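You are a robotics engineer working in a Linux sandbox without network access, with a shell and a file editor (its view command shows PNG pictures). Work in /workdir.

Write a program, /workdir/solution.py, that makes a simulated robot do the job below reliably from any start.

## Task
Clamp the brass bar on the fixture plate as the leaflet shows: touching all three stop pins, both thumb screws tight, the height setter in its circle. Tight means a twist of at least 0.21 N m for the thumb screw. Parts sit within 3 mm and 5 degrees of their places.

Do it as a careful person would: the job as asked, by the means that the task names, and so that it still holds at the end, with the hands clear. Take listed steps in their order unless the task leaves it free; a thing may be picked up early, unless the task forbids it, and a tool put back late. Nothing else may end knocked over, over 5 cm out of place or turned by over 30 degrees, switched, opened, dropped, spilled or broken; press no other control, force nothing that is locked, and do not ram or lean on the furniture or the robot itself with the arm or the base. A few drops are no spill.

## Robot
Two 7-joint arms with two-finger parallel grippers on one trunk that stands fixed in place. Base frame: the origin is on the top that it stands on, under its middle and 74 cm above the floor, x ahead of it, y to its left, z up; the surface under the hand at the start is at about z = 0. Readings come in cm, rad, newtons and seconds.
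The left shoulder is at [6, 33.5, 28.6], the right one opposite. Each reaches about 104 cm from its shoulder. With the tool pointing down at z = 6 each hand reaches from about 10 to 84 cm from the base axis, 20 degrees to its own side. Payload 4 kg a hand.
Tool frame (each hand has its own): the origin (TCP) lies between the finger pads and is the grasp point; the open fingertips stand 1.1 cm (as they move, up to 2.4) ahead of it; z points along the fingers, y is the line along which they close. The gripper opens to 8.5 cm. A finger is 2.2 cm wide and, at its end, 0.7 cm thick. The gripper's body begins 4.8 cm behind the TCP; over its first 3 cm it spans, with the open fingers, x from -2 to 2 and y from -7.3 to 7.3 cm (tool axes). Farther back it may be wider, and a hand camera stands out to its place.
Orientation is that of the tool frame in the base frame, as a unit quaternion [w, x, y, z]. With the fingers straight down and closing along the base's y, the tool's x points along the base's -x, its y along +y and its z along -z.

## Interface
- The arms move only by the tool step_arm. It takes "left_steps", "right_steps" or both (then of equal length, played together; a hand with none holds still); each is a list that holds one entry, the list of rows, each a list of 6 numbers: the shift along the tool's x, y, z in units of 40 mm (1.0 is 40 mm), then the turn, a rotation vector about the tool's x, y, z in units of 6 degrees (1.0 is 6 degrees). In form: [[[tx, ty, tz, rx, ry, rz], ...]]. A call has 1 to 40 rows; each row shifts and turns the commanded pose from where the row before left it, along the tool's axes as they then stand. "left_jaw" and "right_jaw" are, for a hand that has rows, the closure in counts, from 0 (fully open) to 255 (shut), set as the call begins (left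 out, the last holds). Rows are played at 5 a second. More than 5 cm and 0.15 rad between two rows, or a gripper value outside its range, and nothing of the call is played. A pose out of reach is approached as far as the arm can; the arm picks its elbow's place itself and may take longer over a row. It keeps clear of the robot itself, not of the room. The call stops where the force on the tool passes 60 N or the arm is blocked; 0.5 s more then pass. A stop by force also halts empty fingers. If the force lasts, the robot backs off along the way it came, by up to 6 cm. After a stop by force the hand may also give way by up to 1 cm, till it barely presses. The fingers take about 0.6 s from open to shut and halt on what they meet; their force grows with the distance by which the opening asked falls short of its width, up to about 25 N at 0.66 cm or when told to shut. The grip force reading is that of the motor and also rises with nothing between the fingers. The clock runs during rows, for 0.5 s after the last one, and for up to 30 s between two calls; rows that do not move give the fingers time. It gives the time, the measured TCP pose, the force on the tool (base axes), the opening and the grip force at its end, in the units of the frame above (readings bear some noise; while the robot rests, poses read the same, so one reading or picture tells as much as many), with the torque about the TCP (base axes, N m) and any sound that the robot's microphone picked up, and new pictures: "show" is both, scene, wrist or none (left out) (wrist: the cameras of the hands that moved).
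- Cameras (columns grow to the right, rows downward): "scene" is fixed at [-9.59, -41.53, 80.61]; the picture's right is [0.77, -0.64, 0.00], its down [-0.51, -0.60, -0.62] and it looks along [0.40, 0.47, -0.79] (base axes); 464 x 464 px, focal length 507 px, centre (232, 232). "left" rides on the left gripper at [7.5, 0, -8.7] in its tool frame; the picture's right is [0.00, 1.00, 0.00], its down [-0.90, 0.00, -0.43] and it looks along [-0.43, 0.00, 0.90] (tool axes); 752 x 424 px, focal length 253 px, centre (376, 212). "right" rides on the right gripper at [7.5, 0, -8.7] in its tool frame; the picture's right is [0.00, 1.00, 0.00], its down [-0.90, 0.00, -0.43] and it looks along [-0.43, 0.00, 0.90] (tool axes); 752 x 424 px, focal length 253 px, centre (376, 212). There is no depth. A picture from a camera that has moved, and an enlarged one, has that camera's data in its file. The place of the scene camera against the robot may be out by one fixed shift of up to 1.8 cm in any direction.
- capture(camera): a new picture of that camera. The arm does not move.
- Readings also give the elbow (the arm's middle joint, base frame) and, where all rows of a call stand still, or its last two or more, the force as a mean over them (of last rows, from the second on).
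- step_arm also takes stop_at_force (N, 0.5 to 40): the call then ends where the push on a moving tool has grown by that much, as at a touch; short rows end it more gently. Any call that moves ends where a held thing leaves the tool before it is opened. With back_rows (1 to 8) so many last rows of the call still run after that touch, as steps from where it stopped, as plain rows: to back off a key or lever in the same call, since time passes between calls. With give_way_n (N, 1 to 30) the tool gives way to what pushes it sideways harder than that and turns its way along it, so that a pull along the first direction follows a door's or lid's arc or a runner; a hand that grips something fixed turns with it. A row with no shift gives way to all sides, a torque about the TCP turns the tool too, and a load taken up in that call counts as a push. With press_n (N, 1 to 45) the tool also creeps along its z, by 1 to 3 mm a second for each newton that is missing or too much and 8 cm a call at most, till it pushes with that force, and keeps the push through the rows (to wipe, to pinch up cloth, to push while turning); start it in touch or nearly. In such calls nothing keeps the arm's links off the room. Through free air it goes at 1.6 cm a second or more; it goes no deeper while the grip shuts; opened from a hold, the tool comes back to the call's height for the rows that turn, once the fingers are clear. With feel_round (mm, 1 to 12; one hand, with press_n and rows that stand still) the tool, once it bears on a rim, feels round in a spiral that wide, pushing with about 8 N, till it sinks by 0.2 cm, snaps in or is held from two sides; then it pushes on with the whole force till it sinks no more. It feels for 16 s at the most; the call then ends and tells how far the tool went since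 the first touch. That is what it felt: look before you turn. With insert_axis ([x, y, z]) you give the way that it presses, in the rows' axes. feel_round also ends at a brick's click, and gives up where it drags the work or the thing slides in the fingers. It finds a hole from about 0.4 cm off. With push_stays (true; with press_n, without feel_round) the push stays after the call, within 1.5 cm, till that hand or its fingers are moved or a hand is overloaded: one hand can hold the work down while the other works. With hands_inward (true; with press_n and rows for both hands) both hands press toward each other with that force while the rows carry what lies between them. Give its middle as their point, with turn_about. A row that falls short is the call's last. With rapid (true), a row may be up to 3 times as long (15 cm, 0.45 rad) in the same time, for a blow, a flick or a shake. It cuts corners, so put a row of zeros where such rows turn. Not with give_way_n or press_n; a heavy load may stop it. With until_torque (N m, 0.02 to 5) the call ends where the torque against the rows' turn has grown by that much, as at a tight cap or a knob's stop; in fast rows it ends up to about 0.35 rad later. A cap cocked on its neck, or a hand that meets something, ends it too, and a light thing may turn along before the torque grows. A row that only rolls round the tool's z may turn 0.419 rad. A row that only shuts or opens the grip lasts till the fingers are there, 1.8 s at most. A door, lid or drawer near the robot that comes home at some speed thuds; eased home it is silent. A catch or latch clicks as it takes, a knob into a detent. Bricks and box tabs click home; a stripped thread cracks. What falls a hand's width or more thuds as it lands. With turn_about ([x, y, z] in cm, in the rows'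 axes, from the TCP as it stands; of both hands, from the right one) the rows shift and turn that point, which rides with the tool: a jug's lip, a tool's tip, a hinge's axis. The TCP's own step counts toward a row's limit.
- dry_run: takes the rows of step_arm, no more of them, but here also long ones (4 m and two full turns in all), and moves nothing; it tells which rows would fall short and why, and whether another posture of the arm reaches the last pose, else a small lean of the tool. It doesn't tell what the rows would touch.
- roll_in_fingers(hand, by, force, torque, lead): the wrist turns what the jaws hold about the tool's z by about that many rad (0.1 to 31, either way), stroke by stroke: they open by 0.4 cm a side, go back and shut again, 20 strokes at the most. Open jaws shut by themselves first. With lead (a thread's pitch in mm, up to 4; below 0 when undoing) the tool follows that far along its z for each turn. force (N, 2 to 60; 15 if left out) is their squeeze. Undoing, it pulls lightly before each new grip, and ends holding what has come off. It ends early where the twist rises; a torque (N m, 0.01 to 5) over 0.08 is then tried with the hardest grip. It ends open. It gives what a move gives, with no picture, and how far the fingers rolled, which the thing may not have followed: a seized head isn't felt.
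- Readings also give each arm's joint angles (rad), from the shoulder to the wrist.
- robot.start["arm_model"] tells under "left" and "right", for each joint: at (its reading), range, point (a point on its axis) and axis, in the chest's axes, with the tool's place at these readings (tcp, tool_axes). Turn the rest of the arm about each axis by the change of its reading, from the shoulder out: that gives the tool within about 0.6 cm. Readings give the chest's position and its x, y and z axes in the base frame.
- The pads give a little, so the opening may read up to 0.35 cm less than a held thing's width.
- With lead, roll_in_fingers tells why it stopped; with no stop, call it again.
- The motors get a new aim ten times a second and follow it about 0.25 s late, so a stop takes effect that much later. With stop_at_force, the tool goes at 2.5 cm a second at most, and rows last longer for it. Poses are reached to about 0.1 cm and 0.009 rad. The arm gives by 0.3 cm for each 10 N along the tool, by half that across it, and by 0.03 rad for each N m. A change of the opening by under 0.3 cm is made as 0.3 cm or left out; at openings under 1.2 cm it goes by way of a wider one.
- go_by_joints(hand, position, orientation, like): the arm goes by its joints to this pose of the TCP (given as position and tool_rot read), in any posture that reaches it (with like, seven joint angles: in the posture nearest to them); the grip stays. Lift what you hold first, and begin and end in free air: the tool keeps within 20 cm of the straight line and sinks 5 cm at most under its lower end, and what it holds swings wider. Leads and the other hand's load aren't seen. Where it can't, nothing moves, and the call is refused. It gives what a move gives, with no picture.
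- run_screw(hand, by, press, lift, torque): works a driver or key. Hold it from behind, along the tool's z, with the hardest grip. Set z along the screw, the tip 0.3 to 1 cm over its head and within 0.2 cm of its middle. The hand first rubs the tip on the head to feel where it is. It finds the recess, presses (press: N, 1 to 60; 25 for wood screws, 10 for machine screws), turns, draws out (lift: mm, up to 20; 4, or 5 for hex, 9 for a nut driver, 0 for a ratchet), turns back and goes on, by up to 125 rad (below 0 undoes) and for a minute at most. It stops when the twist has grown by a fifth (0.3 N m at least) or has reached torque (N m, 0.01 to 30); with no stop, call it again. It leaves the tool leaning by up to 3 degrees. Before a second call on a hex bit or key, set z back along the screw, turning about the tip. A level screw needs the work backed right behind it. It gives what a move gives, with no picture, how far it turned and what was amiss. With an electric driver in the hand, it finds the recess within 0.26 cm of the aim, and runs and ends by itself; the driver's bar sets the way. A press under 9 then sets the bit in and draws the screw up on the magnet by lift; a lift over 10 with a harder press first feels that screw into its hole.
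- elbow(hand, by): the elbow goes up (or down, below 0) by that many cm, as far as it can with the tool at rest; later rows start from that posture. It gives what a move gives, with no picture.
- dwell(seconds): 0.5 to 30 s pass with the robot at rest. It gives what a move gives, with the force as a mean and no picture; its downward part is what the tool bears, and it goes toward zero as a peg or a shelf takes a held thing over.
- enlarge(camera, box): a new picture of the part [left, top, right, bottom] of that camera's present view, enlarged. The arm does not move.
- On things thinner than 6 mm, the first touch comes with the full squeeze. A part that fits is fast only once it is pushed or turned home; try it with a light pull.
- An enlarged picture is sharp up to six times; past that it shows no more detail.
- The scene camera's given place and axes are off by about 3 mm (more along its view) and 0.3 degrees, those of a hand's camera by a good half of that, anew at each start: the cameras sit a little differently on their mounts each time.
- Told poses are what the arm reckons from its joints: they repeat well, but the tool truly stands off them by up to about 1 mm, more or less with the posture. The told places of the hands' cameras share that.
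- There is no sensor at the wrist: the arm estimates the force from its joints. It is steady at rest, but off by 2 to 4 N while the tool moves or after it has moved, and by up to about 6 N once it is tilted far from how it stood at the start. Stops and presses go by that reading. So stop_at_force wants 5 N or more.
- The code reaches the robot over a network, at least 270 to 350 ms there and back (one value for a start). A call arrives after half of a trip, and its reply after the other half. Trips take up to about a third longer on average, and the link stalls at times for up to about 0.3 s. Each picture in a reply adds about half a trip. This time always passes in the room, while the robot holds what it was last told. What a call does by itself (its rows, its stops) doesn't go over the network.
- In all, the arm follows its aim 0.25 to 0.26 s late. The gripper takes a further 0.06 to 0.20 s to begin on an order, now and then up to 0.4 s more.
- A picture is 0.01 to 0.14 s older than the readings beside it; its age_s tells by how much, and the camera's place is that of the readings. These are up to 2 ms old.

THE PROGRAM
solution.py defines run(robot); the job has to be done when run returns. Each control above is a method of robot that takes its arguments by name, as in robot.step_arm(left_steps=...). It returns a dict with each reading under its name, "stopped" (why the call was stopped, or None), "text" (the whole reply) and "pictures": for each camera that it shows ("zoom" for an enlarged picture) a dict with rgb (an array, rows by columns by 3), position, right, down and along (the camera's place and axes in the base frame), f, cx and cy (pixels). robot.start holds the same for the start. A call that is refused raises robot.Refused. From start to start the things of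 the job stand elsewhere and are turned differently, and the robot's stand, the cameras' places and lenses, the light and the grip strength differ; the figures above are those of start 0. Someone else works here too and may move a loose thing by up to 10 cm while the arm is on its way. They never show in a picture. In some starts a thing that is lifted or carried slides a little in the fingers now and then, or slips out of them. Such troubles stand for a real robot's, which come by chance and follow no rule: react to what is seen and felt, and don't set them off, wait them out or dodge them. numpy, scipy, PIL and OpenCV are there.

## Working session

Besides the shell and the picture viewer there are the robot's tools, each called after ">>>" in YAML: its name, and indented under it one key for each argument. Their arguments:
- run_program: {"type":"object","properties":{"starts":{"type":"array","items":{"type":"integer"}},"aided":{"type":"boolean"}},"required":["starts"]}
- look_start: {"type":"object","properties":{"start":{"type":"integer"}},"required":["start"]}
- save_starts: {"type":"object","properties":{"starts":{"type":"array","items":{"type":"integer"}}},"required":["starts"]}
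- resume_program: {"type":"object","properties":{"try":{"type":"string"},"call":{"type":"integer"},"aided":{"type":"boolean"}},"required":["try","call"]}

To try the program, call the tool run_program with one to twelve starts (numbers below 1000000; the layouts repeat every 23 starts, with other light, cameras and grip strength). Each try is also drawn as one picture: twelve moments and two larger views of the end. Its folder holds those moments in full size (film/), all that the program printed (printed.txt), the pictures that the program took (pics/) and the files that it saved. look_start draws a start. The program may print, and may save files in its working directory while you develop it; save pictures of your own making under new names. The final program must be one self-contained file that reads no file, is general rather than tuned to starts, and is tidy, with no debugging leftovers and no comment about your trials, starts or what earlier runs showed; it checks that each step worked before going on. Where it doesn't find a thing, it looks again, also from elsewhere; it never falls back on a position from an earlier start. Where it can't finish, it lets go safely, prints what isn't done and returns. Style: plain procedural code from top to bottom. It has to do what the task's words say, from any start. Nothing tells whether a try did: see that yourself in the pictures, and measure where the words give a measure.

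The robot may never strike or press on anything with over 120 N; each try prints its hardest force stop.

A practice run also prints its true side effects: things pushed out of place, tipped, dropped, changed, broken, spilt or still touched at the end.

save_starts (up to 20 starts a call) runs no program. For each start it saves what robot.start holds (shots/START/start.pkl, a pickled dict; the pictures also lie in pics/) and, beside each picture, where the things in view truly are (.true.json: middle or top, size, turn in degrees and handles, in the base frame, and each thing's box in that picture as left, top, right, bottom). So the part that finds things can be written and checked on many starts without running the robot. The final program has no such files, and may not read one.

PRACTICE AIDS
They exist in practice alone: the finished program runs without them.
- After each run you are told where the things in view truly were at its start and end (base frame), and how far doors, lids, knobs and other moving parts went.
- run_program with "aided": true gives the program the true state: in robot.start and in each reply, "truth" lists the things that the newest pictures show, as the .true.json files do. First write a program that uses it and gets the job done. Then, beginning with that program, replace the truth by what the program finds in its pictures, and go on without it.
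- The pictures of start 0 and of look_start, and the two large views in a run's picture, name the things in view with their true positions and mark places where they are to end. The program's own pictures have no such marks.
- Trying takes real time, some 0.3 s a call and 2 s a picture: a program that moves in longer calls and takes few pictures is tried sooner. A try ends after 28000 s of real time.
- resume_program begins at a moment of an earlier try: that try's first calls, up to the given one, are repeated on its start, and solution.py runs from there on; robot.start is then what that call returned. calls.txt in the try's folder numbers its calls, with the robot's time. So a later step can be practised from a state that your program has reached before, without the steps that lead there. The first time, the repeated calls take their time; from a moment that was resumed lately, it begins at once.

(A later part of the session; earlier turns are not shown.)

View /workdir/view/a.png

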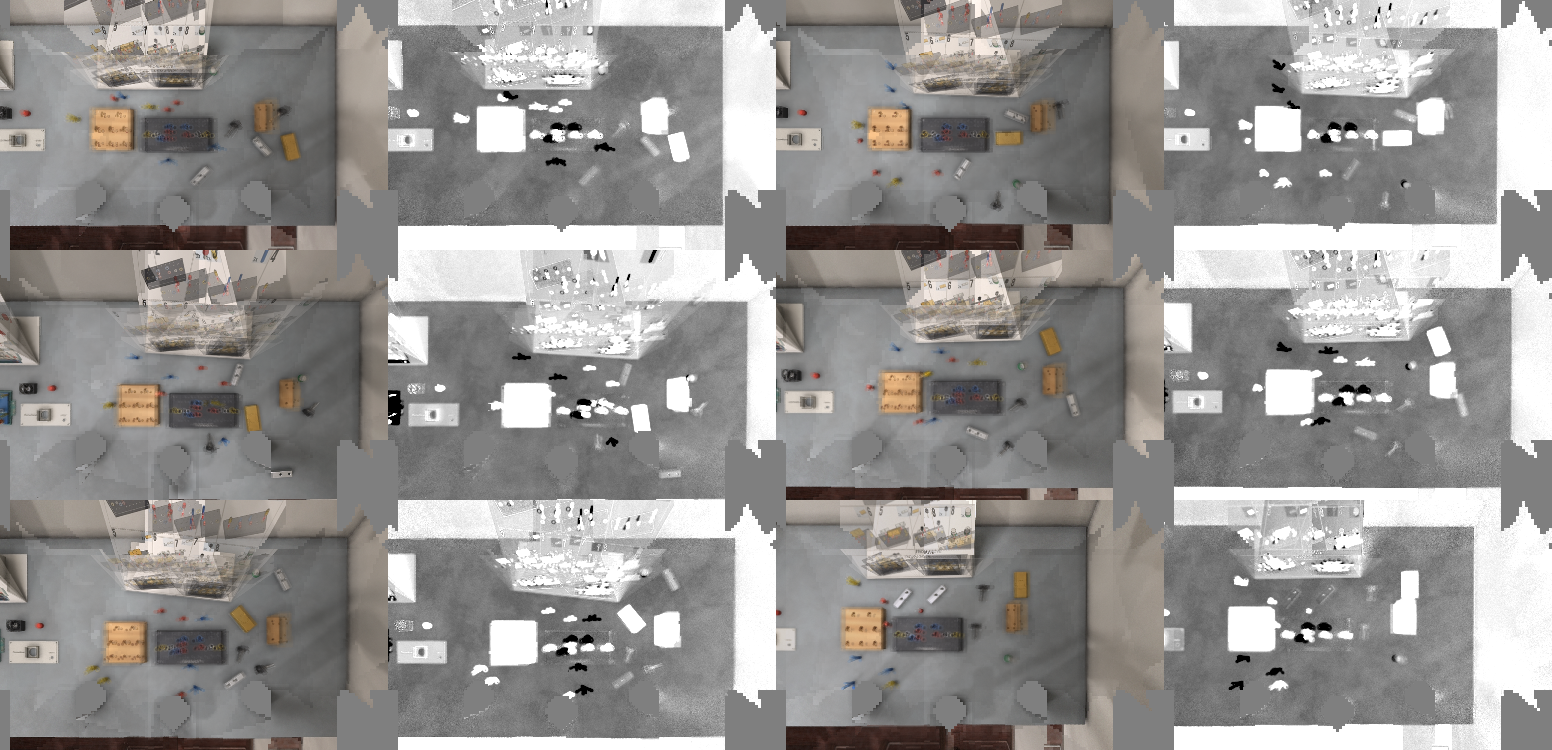

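```bash
cd /workdir; ls -la . src tools; cat src/00_head.py src/10_geom.py
```

```text
.:
total 68
drwxr-xr-x  9 agent agent  4096 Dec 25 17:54 .
drwxr-xr-x 22 root  root   4096 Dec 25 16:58 ..
-rw-r--r--  1 agent agent   999 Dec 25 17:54 exp1.py
-rw-r--r--  1 agent agent  1726 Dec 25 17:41 exp_lib.py
drwxr-xr-x  2 agent agent  4096 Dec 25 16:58 pics
drwxr-xr-x 45 agent agent  4096 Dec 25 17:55 runs
drwxr-xr-x 28 agent agent  4096 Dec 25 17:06 shots
-rw-r--r--  1 agent agent 16770 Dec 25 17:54 solution.py
drwxr-xr-x  2 agent agent  4096 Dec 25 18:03 src
drwxr-xr-x  3 agent agent  4096 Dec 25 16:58 start0
drwxr-xr-x  2 agent agent  4096 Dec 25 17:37 tools
drwxr-xr-x  2 agent agent  4096 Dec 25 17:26 view

src:
total 56
drwxr-xr-x 2 agent agent 4096 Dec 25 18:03 .
drwxr-xr-x 9 agent agent 4096 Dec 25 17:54 ..
-rw-r--r-- 1 agent agent 2131 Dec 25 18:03 00_head.py
-rw-r--r-- 1 agent agent 9508 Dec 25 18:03 10_geom.py
-rw-r--r-- 1 agent agent 4525 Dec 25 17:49 20_motion.py
-rw-r--r-- 1 agent agent 4589 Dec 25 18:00 30_see.py
-rw-r--r-- 1 agent agent 7021 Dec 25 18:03 40_fit.py
-rw-r--r-- 1 agent agent 5725 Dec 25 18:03 50_survey.py

tools:
total 36
drwxr-xr-x 2 agent agent 4096 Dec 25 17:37 .
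drwxr-xr-x 9 agent agent 4096 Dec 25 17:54 ..
-rw-r--r-- 1 agent agent 2967 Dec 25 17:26 ba.py
-rw-r--r-- 1 agent agent 4071 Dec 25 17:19 base.py
-rw-r--r-- 1 agent agent 1413 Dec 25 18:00 ld.py
-rw-r--r-- 1 agent agent  586 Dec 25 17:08 mont.py
-rw-r--r-- 1 agent agent 1244 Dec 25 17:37 ortho.py
-rw-r--r-- 1 agent agent  480 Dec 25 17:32 t2.py
-rw-r--r-- 1 agent agent  453 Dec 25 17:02 truths.py
"""Clamp the brass bar on the fixture plate, following the leaflet.

Lengths are in cm, angles in rad. A pose is a 4 x 4 matrix in the base frame. A part's pose
lies in its middle, with z pointing up as the part is fitted and x along a bar or a strap.
"""
import cv2
import numpy as np
from scipy import ndimage
from scipy.spatial.transform import Rotation

PI = np.pi
UP = np.array([0.0, 0.0, 1.0])

# The robot.
SIDE = {'left': 1, 'right': -1}
UPPER_ARM, FOREARM, WRIST_TO_TCP = 42.08, 31.43, 30.95
JOINT_HIGH = np.array([2.95, 2.1, 2.95, 2.5, 2.95, 1.95, 2.93])
JOINT_LOW = np.array([-2.95, -2.1, -2.95, 0.3, -2.95, -1.95, -2.93])
FULLY_OPEN = 8.5
CAMERA_IN_TOOL = np.array([7.5, 0.0, -8.7])

# Round parts as stacked sections (radius, from z, to z, colour); flat parts as half sizes.
ROUND = {
    'button': [(0.5, -1.1, 0.1, 'steel'), (0.8, 0.1, 1.1, 'red')],
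    'pin': [(0.6, -1.8, 1.8, 'blue')],
    'post': [(0.5, -2.1, -0.9, 'steel'), (0.9, -0.9, 1.3, 'yellow'), (0.41, 1.3, 2.1, 'steel')],
    'screw': [(0.4, -3.05, 0.95, 'steel'), (0.8, 0.95, 1.75, 'steel'), (1.55, 1.75, 3.05, 'black')],
    'setter': [(1.5, -1.0, -0.4, 'green'), (1.3, -0.4, 1.0, 'steel')],
}
FLAT = {'bar': (5.0, 2.5, 0.6), 'strap': (4.3, 1.2, 0.6), 'plate': (6.5, 13.1, 1.0),
        'tray': (8.0, 7.8, 1.1), 'rack': (5.3, 2.25, 2.2)}
COLOUR = {'button': 'red', 'pin': 'blue', 'post': 'yellow', 'bar': 'yellow', 'strap': 'steel',
          'screw': 'black', 'setter': 'green', 'tray': 'wood', 'rack': 'wood'}
WANTED = {'button': 3, 'pin': 3, 'post': 2, 'bar': 1, 'strap': 2, 'screw': 2, 'setter': 1}
STRAP_HOLES = (3.3, -0.1)
CELL = 0.25

# The plate's marked holes (x, y from its middle, outer radius of the ring, colour).
PLATE_TOP = 2.0
RINGS = [(1.3, 3.2, 0.97, 'red'), (-1.3, 3.2, 0.97, 'red'), (0.0, -3.5, 0.97, 'red'),
         (3.125, 3.0, 1.065, 'blue'), (3.125, -3.0, 1.065, 'blue'), (-1.5, 5.625, 1.065, 'blue'),
         (0.0, 11.0, 0.97, 'yellow'), (0.0, -11.0, 0.97, 'yellow'),
         (0.0, 7.6, 0.87, 'steel'), (0.0, -7.6, 0.87, 'steel')]

# What the program knows: the robot, its last readings, the bench and the parts.
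S = {}


# ---------------------------------------------------------------- poses and solids

def turn(vector):
    return Rotation.from_rotvec(vector).as_matrix()


def frame(position, axes=np.eye(3)):
    pose = np.eye(4)
    pose[:3, :3] = axes
    pose[:3, 3] = position
    return pose


def shifted(pose, shift):
    pose = pose.copy()
    pose[..., :3, 3] += shift
    return pose


def carried(pose, points):
    """Points given in a pose's own axes, in the base frame."""
    return np.asarray(points, float) @ pose[:3, :3].T + pose[:3, 3]


def unit(vector):
    return vector / np.maximum(np.linalg.norm(vector, axis=-1, keepdims=True), 1e-9)


def heading(vector):
    return np.arctan2(vector[1], vector[0])


def angle_between(pose, other):
    return Rotation.from_matrix(pose[:3, :3].T @ other[:3, :3]).magnitude()


def hand_axes(yaw, tilt=0.0):
    """Fingers down with the camera toward yaw; tilt swings the fingers toward the camera's side."""
    return turn(yaw * UP) @ turn([0, -tilt, 0]) @ np.diag([1.0, -1.0, -1.0])


def box(pose, half):
    return pose, np.array(half, float), False


def rod(start, end, radius):
    start, end = np.array(start, float), np.array(end, float)
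    z = unit(end - start)
    x = unit(np.cross(z, [0.6, 0.8, 0.01]))
    half = np.array([radius, radius, np.linalg.norm(end - start) / 2])
    return frame((start + end) / 2, np.stack([x, np.cross(z, x), z], 1)), half, True


def part_solids(kind, pose):
    if kind in FLAT:
        return [box(pose, FLAT[kind])]
    return [(pose @ frame((low + high) / 2 * UP), np.array([r, r, (high - low) / 2]), True)
            for r, low, high, _ in ROUND[kind]]


def distance_to(solids, points, cap=12.0):
    """Signed distance from each point to the nearest solid, up to cap."""
    flat = points.reshape(-1, 3)
    nearest = np.full(len(flat), cap)
    for pose, half, is_round in solids:
        local = np.abs((flat - pose[:3, 3]) @ pose[:3, :3])
        near = np.flatnonzero((local[:, 0] < half[0] + cap) & (local[:, 1] < half[1] + cap))
        over = local[near] - half
        if is_round:
            over = np.stack([np.hypot(local[near, 0], local[near, 1]) - half[0], over[:, 2]], 1)
        gap = np.linalg.norm(np.maximum(over, 0), axis=1) + np.minimum(over.max(1), 0)
        nearest[near] = np.minimum(nearest[near], gap)
    return nearest.reshape(points.shape[:-1])


def hidden(solids, points, eye):
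    """Which of the points a solid hides from the eye."""
    result = np.zeros(len(points), bool)
    for pose, half, is_round in solids:
        start = (points - pose[:3, 3]) @ pose[:3, :3]
        ray = (eye - points) @ pose[:3, :3] + 1e-9
        half = half - 0.02
        ends = (half - start) / ray, (-half - start) / ray
        enter, leave = np.minimum(*ends).max(1), np.maximum(*ends).min(1)
        if is_round:
            a = (ray[:, :2] ** 2).sum(1)
            b = (ray[:, :2] * start[:, :2]).sum(1)
            root = np.sqrt(np.maximum(b * b - a * ((start[:, :2] ** 2).sum(1) - half[0] ** 2), 0))
            enter, leave = np.maximum(enter, (-b - root) / a), np.minimum(leave, (-b + root) / a)
        result |= np.minimum(leave, 1) > np.maximum(enter, 0)
    return result


# ---------------------------------------------------------------- the arms

def shoulder(hand):
    return np.array([6.0, 33.0 * SIDE[hand], 28.59])


def other(hand):
    return 'left' if hand == 'right' else 'right'


def tool_pose(hand):
    w, x, y, z = S['now'][hand + '_tool_rot']
    return frame(S['now'][hand + '_position'], Rotation.from_quat([x, y, z, w]).as_matrix())


def joints(hand):
    return np.array(S['now'][hand + '_joint angles'], float)


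def opening(hand):
    return float(S['now'][hand + '_opening'])


def tip_ahead(width):
    """How far the fingertips stand ahead of the TCP at this opening."""
    return np.sqrt(5.75 ** 2 - (width / 2 - 0.57) ** 2) - 3.3


def euler(order, *angles):
    return Rotation.from_euler(order, np.stack(angles, -1).reshape(-1, len(order))).as_matrix()


def forward(hand, q):
    """Elbows, wrists and tool poses for rows of joint angles."""
    s, q = SIDE[hand], np.atleast_2d(q)
    upper = euler('ZY', -s * q[:, 0], q[:, 1])
    fore = upper @ euler('ZY', s * q[:, 2], q[:, 3])
    elbow = shoulder(hand) + UPPER_ARM * upper[:, :, 2]
    wrist = elbow + FOREARM * fore[:, :, 2]
    tool = np.tile(np.eye(4), (len(q), 1, 1))
    tool[:, :3, :3] = fore @ euler('ZYZ', s * q[:, 4], q[:, 5], s * q[:, 6]) * [-1, -1, 1]
    tool[:, :3, 3] = wrist + WRIST_TO_TCP * tool[:, :3, 2]
    return elbow, wrist, tool


def posture(hand, poses, like=None):
    """Joint angles, elbow up, for a stack of tool poses, and which of them the arm can take."""
    s = SIDE[hand]
    reach = poses[:, :3, 3] - WRIST_TO_TCP * poses[:, :3, 2] - shoulder(hand)
    cosine = ((reach ** 2).sum(1) - UPPER_ARM ** 2 - FOREARM ** 2) / (2 * UPPER_ARM * FOREARM)
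    bend = np.arccos(np.clip(cosine, -1, 1))
    lean = (np.arctan2(np.hypot(reach[:, 0], reach[:, 1]), reach[:, 2])
            - np.arctan2(FOREARM * np.sin(bend), UPPER_ARM + FOREARM * np.cos(bend)))
    swing = np.arctan2(reach[:, 1], reach[:, 0])
    rest = euler('ZY', swing, lean + bend).transpose(0, 2, 1) @ poses[:, :3, :3] * [-1, -1, 1]
    roll = s * np.arctan2(rest[:, 1, 2], rest[:, 0, 2])
    pitch = np.arccos(np.clip(rest[:, 2, 2], -1, 1))
    spin = s * np.arctan2(rest[:, 2, 1], -rest[:, 2, 0])
    flip = np.cos(roll - (0 if like is None else like[..., 4])) < 0
    roll, spin = [(angle + PI * flip + PI) % (2 * PI) - PI for angle in (roll, spin)]
    q = np.stack([-s * swing, lean, 0 * lean, bend, roll, np.where(flip, -pitch, pitch), spin], 1)
    return q, ((q > JOINT_LOW) & (q < JOINT_HIGH)).all(1) & (pitch > 0.15)


def hand_spheres(width):
    """The hand as spheres in the tool frame: points on the fingers, then the bulk with a margin."""
    tip = tip_ahead(width)
    outline = [(0, 0), (0.7, 0), (1.35, 0.7), (1.35, 1.5), (1.35, 2.5), (1.35, 3.6), (0, 1), (0, 2.2)]
    spheres = []
    for s in (-1, 1):
        spheres += [(x, s * (width / 2 + out), tip - back, 0.0)
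                    for out, back in outline for x in (-1.1, -0.55, 0, 0.55, 1.1)]
        spheres += [(0, s * (width / 2 + 1.2), tip - 5.0, 2.0), (0, s * (width / 2 + 1.8), tip - 7.0, 2.4),
                    (0, s * (4.7 + 0.1 * width), -7.5, 2.5), (0, s * 1.5, -7.0, 2.6),
                    (5.5, s * 2.5, -15.5, 4.2)]
    spheres += [(0, 0, -11.5, 4.8), (-3.8, 0, -10.2, 2.7), (-3.8, 0, -12.5, 2.7), (8.3, 0, -10.2, 3.5)]
    spheres += [(0, 0, z, 5.8) for z in (-16, -21, -26, -31)]
    return np.array(spheres)


def hand_solids(pose, width):
    """The fingers and their links as boxes, for what they hide from the camera."""
    tip = tip_ahead(width)
    solids = [box(pose @ frame([0, 0, -7.0]), (2.3, 7.0, 2.0))]
    for s in (-1, 1):
        solids += [box(pose @ frame([0, s * (width / 2 + 0.8), tip - 1.85]), (1.25, 0.7, 2.0)),
                   box(pose @ frame([0, s * (width / 2 + 1.3), tip - 4.6]), (1.7, 1.3, 1.1)),
                   box(pose @ frame([0, s * (width / 4 + 2.4), tip - 6.6]), (2.1, 2.4, 1.5))]
    return solids


def arm_solids(hand):
    elbow, wrist, tool = [item[0] for item in forward(hand, joints(hand))]
    return [rod(shoulder(hand), elbow + 5 * unit(elbow - shoulder(hand)), 6.5), rod(elbow, wrist, 6.0),
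            box(tool @ frame([2.5, 0, -16.5]), (8.5, 7.5, 19.5))]


def robot_solids():
    """The columns that carry the arms and the camera mast between them."""
    return ([rod([6, 33 * s, 0], [6, 33 * s, 33], 4.9) for s in (-1, 1)]
            + [rod([0, 0, 0], [0, 0, 8], 5.2), rod([-1, 0, 0], [-1, 0, 110], 2.6),
               box(frame([-4, 0, 8.5]), (11, 3.4, 2.2))])


def bench_solids(skip=()):
    """Everything on the bench, the table top aside."""
    solids = robot_solids() + [solid for group in S['fixed'].values() for solid in group]
    for part in S['parts']:
        if part is not S['held'] and not any(part is item for item in skip):
            solids += part_solids(part['kind'], part['pose'])
    return solids


def clearance(hand, q, width, solids, load=None):
    """The least gap, for each row of joint angles, between arm, hand and load and the room."""
    elbow, wrist, tool = forward(hand, q)
    spheres = hand_spheres(width)
    if load is not None:
        spheres = np.vstack([spheres, load])
    points = spheres[:, :3] @ tool[:, :3, :3].transpose(0, 2, 1) + tool[:, None, :3, 3]
    links = [shoulder(hand) + f * (elbow - shoulder(hand)) for f in (0.45, 0.65, 0.85, 1.0)]
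    links += [elbow + f * (wrist - elbow) for f in (0.25, 0.5, 0.75)]
    points = np.concatenate([points, np.stack(links, 1)], 1)
    radii = np.concatenate([spheres[:, 3], np.full(len(links), 7.0)])
    fine = radii == 0
    to_table = points[..., 2] - radii + 3.0 * fine
    return np.minimum.reduce([distance_to(solids, points[:, fine], 3.0).min(1), to_table.min(1),
                              (distance_to(solids, points[:, ~fine], 10.0) - radii[~fine]).min(1)])


def load_spheres():
    """The held part as spheres in the tool frame."""
    if S['held'] is None:
        return None
    spheres = []
    for pose, half, is_round in part_solids(S['held']['kind'], S['grip']):
        corners = [(0, 0, z) for z in (-1, 1)] if is_round else [(x, y, 0) for x in (-1, 0, 1) for y in (-1, 1)]
        spheres += [(*point, half[0] if is_round else half[2]) for point in carried(pose, corners * half)]
    return np.array(spheres)
```

```bash
cd /workdir; cat src/20_motion.py src/30_see.py src/40_fit.py
```

```text
# ---------------------------------------------------------------- moving

def command(name, **arguments):
    S['now'] = getattr(S['robot'], name)(**arguments)
    return S['now']


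def set_jaw(hand, width):
    """Open the fingers to this width; 0 shuts them with their full force."""
    counts = 255 if width == 0 else int(np.clip((8.51 - width) / 0.0335, 0, 255))
    command('step_arm', **{hand + '_steps': [[[0.0] * 6]], hand + '_jaw': counts})


def slide(hand, goal, step=2.0, **options):
    """Move the tool straight to a pose; tells whether it got there."""
    start = tool_pose(hand)
    shift = goal[:3, 3] - start[:3, 3]
    rotation = Rotation.from_matrix(start[:3, :3].T @ goal[:3, :3]).as_rotvec()
    count = int(np.clip(np.ceil(max(np.linalg.norm(shift) / step, np.linalg.norm(rotation) / 0.08)), 1, 40))
    rows = [[*map(float, shift @ start[:3, :3] @ turn(rotation * i / count) / count / 4.0),
             *map(float, np.degrees(rotation) / count / 6.0)] for i in range(count)]
    reply = command('step_arm', **{hand + '_steps': [rows]}, **options)
    return not reply['stopped'] and np.linalg.norm(tool_pose(hand)[:3, 3] - goal[:3, 3]) < 0.4


def route(hand, goal, banned):
    """Postures that lead to the goal posture by clear, direct swings, or None."""
    start = joints(hand)
    solids = bench_solids() + arm_solids(other(hand))
    width, load = opening(hand), load_spheres()
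    between = np.array([start + f * (goal - start) for f in (0, 0.33, 0.5, 0.67, 1)])
    poses = forward(hand, between)[2]
    nodes = [start, goal]
    for lift in (8, 18):
        q, possible = posture(hand, shifted(poses, lift * UP), between)
        nodes += list(q[possible])
    for x, y in ((32, 14), (36, 34)):
        home = posture(hand, frame([x, y * SIDE[hand], 27], hand_axes(0))[None])[0][0]
        nodes += [np.append(home[:6], spin) for spin in between[::2, 6]]
    gaps = np.minimum(clearance(hand, np.array(nodes), width, solids, load), 1.5)

    def is_clear(a, b):
        count = int(np.abs(nodes[b] - nodes[a]).max() / 0.05) + 8
        q = np.linspace(nodes[a], nodes[b], count)
        track = forward(hand, q)[2][:, :3, 3]
        astray = np.linalg.norm(track - np.linspace(track[0], track[-1], count), axis=1).max()
        needed = min([1.5] + [gaps[i] - 0.15 for i in (a, b) if i < 2])
        return (astray < 16 and track[:, 2].min() > min(track[0, 2], track[-1, 2]) - 2.5
                and clearance(hand, q, width, solids, load).min() >= needed)

    queue, reached = [(0.0, [0])], set()
    while queue:
        queue.sort(reverse=True)
        cost, path = queue.pop()
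        if path[-1] in reached or (len(path) > 1 and not is_clear(*path[-2:])):
            continue
        if path[-1] == 1:
            return [nodes[i] for i in path[1:]]
        reached.add(path[-1])
        queue += [(cost + 1.2 + np.abs(node - nodes[path[-1]]).max(), path + [i])
                  for i, node in enumerate(nodes) if i not in reached
                  and not (len(path) == 1 and any(np.allclose(node, q, atol=0.02) for q in banned))]
    return None


def swing_to(hand, goal):
    """Bring the tool to a pose in free air, by the joints; tells whether it got there."""
    q, possible = posture(hand, goal[None])
    if not possible[0]:
        return False
    banned = []
    for _ in range(5):
        if np.abs(joints(hand) - q[0]).max() < 0.02:
            return True
        path = route(hand, q[0], banned)
        if path is None:
            return False
        for node in path:
            pose = forward(hand, node)[2][0]
            x, y, z, w = map(float, Rotation.from_matrix(pose[:3, :3]).as_quat())
            try:
                reply = command('go_by_joints', hand=hand, position=[*map(float, pose[:3, 3])],
                                orientation=[w, x, y, z], like=[*map(float, node)])
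            except S['robot'].Refused:
                banned.append(node)
                break
            if reply['stopped']:
                return False
        else:
            return np.linalg.norm(tool_pose(hand)[:3, 3] - goal[:3, 3]) < 0.5
    return False


def rest_pose(hand):
    return frame([30, 50, 34], hand_axes(0)) if hand == 'left' else frame([35, -40, 38], hand_axes(0))


def go_to(hand, goal):
    """Swing one hand to a pose once the other one is out of the way."""
    idle = other(hand)
    if np.linalg.norm(tool_pose(idle)[:3, 3] - rest_pose(idle)[:3, 3]) > 2:
        swing_to(idle, rest_pose(idle))
    return swing_to(hand, goal)


# ---------------------------------------------------------------- pictures

def nominal_mount():
    """The hand camera in the tool frame: x to the picture's right, y down it, z along the view."""
    return frame(CAMERA_IN_TOOL, np.array([[0, -0.9026, -0.4305], [1, 0, 0], [0, -0.4305, 0.9026]]))


def camera(view):
    return view['tool'] @ S['mount'][view['hand']]


def as_view(hand, picture):
    tool = tool_pose(hand)
    return {'hand': hand, 'tool': tool, 'rgb': np.ascontiguousarray(picture['rgb'], np.uint8),
            'f': float(picture['f']), 'centre': np.array([picture['cx'], picture['cy']], float),
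            'screens': hand_solids(tool, opening(hand)) + arm_solids(other(hand))}


def wide_view(hand):
    return as_view(hand, S['robot'].capture(camera=hand)['pictures'][hand])


def close_view(hand, points):
    """An enlarged picture that takes in these points."""
    lens = S['robot'].start['pictures'][hand]
    height, width = np.shape(lens['rgb'])[:2]
    spots = pixels(as_view(hand, lens), np.array(points, float))
    size = np.clip(np.ptp(spots, axis=0) / [width, height], 0.25, 1).max() * np.array([width, height])
    corner = np.clip((spots.min(0) + spots.max(0) - size) / 2, 0, [width, height] - size)
    reply = S['robot'].enlarge(camera=hand, box=[int(v) for v in (*corner, *(corner + size))])
    return as_view(hand, reply['pictures']['zoom'])


def pixels(view, points):
    pose = camera(view)
    local = (points - pose[:3, 3]) @ pose[:3, :3]
    return view['centre'] + view['f'] * local[..., :2] / np.maximum(local[..., 2:], 0.01)


def in_picture(view, spots, border=2):
    return ((spots > border) & (spots < np.array(view['rgb'].shape[1::-1]) - border)).all(-1)


def shades(view, spots):
    """Log colours at a grid of picture spots, the bench top being neutral."""
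    spots = np.clip(spots - 0.5, -5, 5000).astype(np.float32)
    colours = cv2.remap(view['rgb'], spots, None, cv2.INTER_LINEAR, borderMode=cv2.BORDER_REPLICATE)
    return np.log(colours + np.float32(6)) - S['white'][view['hand']]


def balance_white(hand, views):
    """The commonest colour in a hand's pictures is that of the bench top."""
    colours = np.concatenate([view['rgb'][:230:4, 150:600:4].reshape(-1, 3)
                              for view in views if view['hand'] == hand])
    colours = np.log(colours + 6.0)
    tints = colours - colours[:, 1:2]
    common = np.median(tints, 0)
    for _ in range(3):
        alike = np.abs(tints - common).max(1) < 0.06
        common = np.median(tints[alike], 0)
    S['white'][hand] = (common + np.median(colours[alike, 1])).astype(np.float32)


def ramp(value, low, high):
    return np.clip((value - low) / (high - low), 0, 1)


def likeness(colour, shade):
    """From 0 to 1, how much log colours look like the named colour."""
    warm, cold = shade[..., 0] - shade[..., 1], shade[..., 2] - shade[..., 1]
    if colour == 'red':
        return ramp(warm, 0.4, 0.75)
    if colour == 'blue':
        return ramp(cold - warm, 0.25, 0.65)
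    if colour == 'yellow':
        return ramp(-cold - warm, 0.17, 0.34) * ramp(warm, -0.05, 0.05)
    if colour == 'green':
        return ramp(-warm, 0.06, 0.25) * ramp(-cold, 0.0, 0.12)
    if colour == 'wood':
        return ramp(warm, 0.1, 0.18) * ramp(-cold, 0.15, 0.25) * ramp(-cold - warm, 0.3, 0.2)
    neutral = ramp(np.maximum(np.abs(warm), np.abs(cold)), 0.3, 0.15)
    return neutral * ramp(shade[..., 1], -0.35, -0.75) if colour == 'black' else neutral


def map_grid(low, high, cell):
    return np.stack(np.meshgrid(*[np.arange(a, b, cell) for a, b in zip(low, high)], indexing='ij'), -1)


def tall_solids():
    return robot_solids() + S['fixed'].get('leaflet', []) + S['fixed'].get('walls', [])


def overhead(views, grid, height, feature):
    """Lay each picture on a level plane and average a feature of it over the pictures."""
    points = np.dstack([grid, np.full(grid.shape[:2], height)])
    coarse = points[::3, ::3]
    total, count = 0, np.zeros(grid.shape[:2], np.float32)
    for view in views:
        spots = pixels(view, points)
        seen = in_picture(view, spots[::3, ::3], 4)
        if not seen.any():
            continue
        seen[seen] = ~hidden(view['screens'] + tall_solids(), coarse[seen], camera(view)[:3, 3])
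        seen = ndimage.binary_erosion(seen, border_value=1).repeat(3, 0).repeat(3, 1)
        seen = seen[:grid.shape[0], :grid.shape[1]]
        total = total + np.atleast_3d(feature(shades(view, spots))) * seen[..., None]
        count += seen
    return total / np.maximum(count, 1)[..., None], count


# ---------------------------------------------------------------- fitting shapes to edges

def circle(centre, radius, colour, angles=None):
    """Edge samples round a level circle: points, tangents, a point on the inner side, colours."""
    if angles is None:
        angles = np.arange(0, 2 * PI, PI / 14)
    out = np.stack([np.cos(angles), np.sin(angles), 0 * angles], 1)
    return centre + radius * out, np.cross(UP, out), centre + 0 * out, [colour] * len(out)


def line(start, end, inner, colour, spacing):
    count = max(2, int(np.linalg.norm(end - start) / spacing))
    points = start + np.outer((np.arange(count) + 0.5) / count, end - start)
    return points, unit(end - start) + 0 * points, inner + 0 * points, [colour] * count


def outline(kind, eye):
    """The edges of a shape that face an eye, all in the shape's own axes."""
    pieces = []
    if kind == 'plate':
        pieces = [circle(np.array([x, y, FLAT[kind][2]]), r, colour) for x, y, r, colour in RINGS]
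    elif kind in FLAT:
        half = np.array(FLAT[kind])
        for axis in range(3):
            for a, b in ((-1, -1), (-1, 1), (1, -1), (1, 1)):
                middle = np.roll([0, a, b], axis) * half
                along = np.roll([1, 0, 0], axis) * half
                if (np.sign(middle) * (eye - middle) > 0).any() and middle[2] >= 0:
                    pieces.append(line(middle - along, middle + along, 0.6 * middle, COLOUR[kind], 0.25))
        if kind == 'strap':
            pieces += [circle(np.array([x, 0, half[2]]), 0.55, 'steel') for x in STRAP_HOLES]
    else:
        aside = np.hypot(eye[0], eye[1])
        for r, low, high, colour in ROUND[kind]:
            inner = (low + high) / 2 * UP
            spread = np.arccos(min(r / max(aside, 1e-6), 1))
            for angle in heading(eye) + np.array([-spread, spread]):
                rim = r * np.array([np.cos(angle), np.sin(angle), 0])
                if aside > 2 * r:
                    pieces.append(line(rim + low * UP, rim + high * UP, inner, colour, 0.13))
            angles = np.arange(-PI, PI, 0.15 / r)
            for z, faces_eye in ((low, eye[2] < low), (high, eye[2] > high)):
                kept = angles[faces_eye | (np.abs(angles) < spread)]
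                points, tangents, _, colours = circle(z * UP, r - 0.03, colour, kept + heading(eye))
                pieces.append((points, tangents, inner + 0 * points, colours))
    return [np.concatenate(column) for column in zip(*pieces)]


def visible_edges(kind, pose, view, screens):
    """The edge samples of a shape that a picture can show, in the shape's own axes."""
    eye = camera(view)[:3, 3]
    edges = outline(kind, (eye - pose[:3, 3]) @ pose[:3, :3])
    points = carried(pose, edges[0])
    shown = in_picture(view, pixels(view, points), 4)
    near = [solid for solid in screens if np.linalg.norm(solid[0][:3, 3] - pose[:3, 3])
            < np.linalg.norm(solid[1]) + 14]
    own = [] if kind in FLAT else part_solids(kind, pose)
    shown &= ~hidden(near + own + view['screens'], points + 0.05 * unit(eye - points), eye)
    return [column[shown] for column in edges]


def edge_misses(edges, pose, view, reach):
    """Look across each edge sample for the picture's edge, up to reach (cm) either way.

    Gives the samples' places, the direction across each, the miss along it (cm), how strong
    the edge found is, and how strong an edge lies on the sample itself.
    """
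    lens = camera(view)
    points, inner = carried(pose, edges[0]), carried(pose, edges[2])
    spots = pixels(view, points)
    along = unit(pixels(view, points + 0.01 * edges[1] @ pose[:3, :3].T) - spots)
    normal = along[:, ::-1] * [1, -1]
    normal *= np.where((normal * (spots - pixels(view, inner))).sum(1) < 0, -1, 1)[:, None]
    scale = view['f'] / np.maximum((points - lens[:3, 3]) @ lens[:3, 2], 1)
    step = np.maximum(reach * scale / 10, 0.4)
    gap = int(np.clip(np.round(max(1.3, 0.035 * scale.mean()) / step.mean()), 1, 5))
    offsets = np.arange(-10 - gap, 11 + gap)
    profile = shades(view, spots[:, None] + (step[:, None] * offsets)[..., None] * normal[:, None])
    alike = np.zeros(profile.shape[:2])
    for colour in set(edges[3]):
        alike[edges[3] == colour] = likeness(colour, profile[edges[3] == colour])
    change = np.linalg.norm(profile[:, 2 * gap:] - profile[:, :-2 * gap], axis=2)
    strength = change / (change + 0.35) * (0.15 + 0.85 * alike[:, :-2 * gap]) * (1 - 0.4 * alike[:, 2 * gap:])
    favoured = strength * np.exp(-(np.arange(-10, 11) / 11) ** 2)
    rows, best = np.arange(len(points)), favoured.argmax(1)
    window = np.clip(best[:, None] + np.arange(-gap - 1, gap + 2), 0, 20)
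    peak = change[rows[:, None], window] ** 3 + 1e-9
    miss = ((peak * window).sum(1) / peak.sum(1) - 10) * step / scale
    slant = (normal * (spots - view['centre'])).sum(1) / view['f']
    across = np.column_stack([normal, -slant]) @ lens[:3, :3].T
    return points, across, miss, strength[rows, best], strength[:, 9:12].max(1)


def edge_weights(miss, strength, reach):
    noise = 0.012 + 0.15 * reach
    weights = strength / (1 + (miss / (0.02 + 0.4 * reach)) ** 2) ** 2
    return weights * min(1.0, 60 / len(miss)) / noise ** 2


def motion_rows(points, across, centre, axes):
    """How the edges move with a shift along, and a turn about, each of the axes at a centre."""
    return np.hstack([across @ axes, np.cross(points - centre, across) @ axes])


def nudged(pose, change, centre, axes):
    rotation = turn(axes @ change[3:])
    return frame(centre + axes @ change[:3] + rotation @ (pose[:3, 3] - centre), rotation @ pose[:3, :3])


def fit(kind, pose, views, doubt, reaches, screens=(), axes=np.eye(3), pivot=None):
    """Move a shape onto the pictures' edges; gives the pose and how well it then agrees (0 to 1).

    doubt is how far the first pose may be off: shifts along the axes, then turns about them.
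    """
    pivot = pose[:3, 3] if pivot is None else pivot
    stiffness = np.diag(1 / np.square(doubt))
    moved = np.zeros(6)
    for reach in reaches:
        if reach == reaches[0] or reach == reaches[len(reaches) // 2]:
            seen = [(view, visible_edges(kind, pose, view, screens)) for view in views]
            seen = [(view, edges) for view, edges in seen if len(edges[0]) >= 12]
        if not seen:
            return pose, 0.0
        matrix, pull, agreement = stiffness.copy(), -stiffness @ moved, []
        for view, edges in seen:
            points, across, miss, strength, here = edge_misses(edges, pose, view, reach)
            rows = motion_rows(points, across, pivot + axes @ moved[:3], axes)
            weights = edge_weights(miss, strength, reach)
            matrix += rows.T @ (rows * weights[:, None])
            pull += rows.T @ (weights * miss)
            agreement.append(here)
        change = np.linalg.solve(matrix, pull)
        pose = nudged(pose, change, pivot + axes @ moved[:3], axes)
        moved += change
    return pose, float(np.concatenate(agreement).mean())
```

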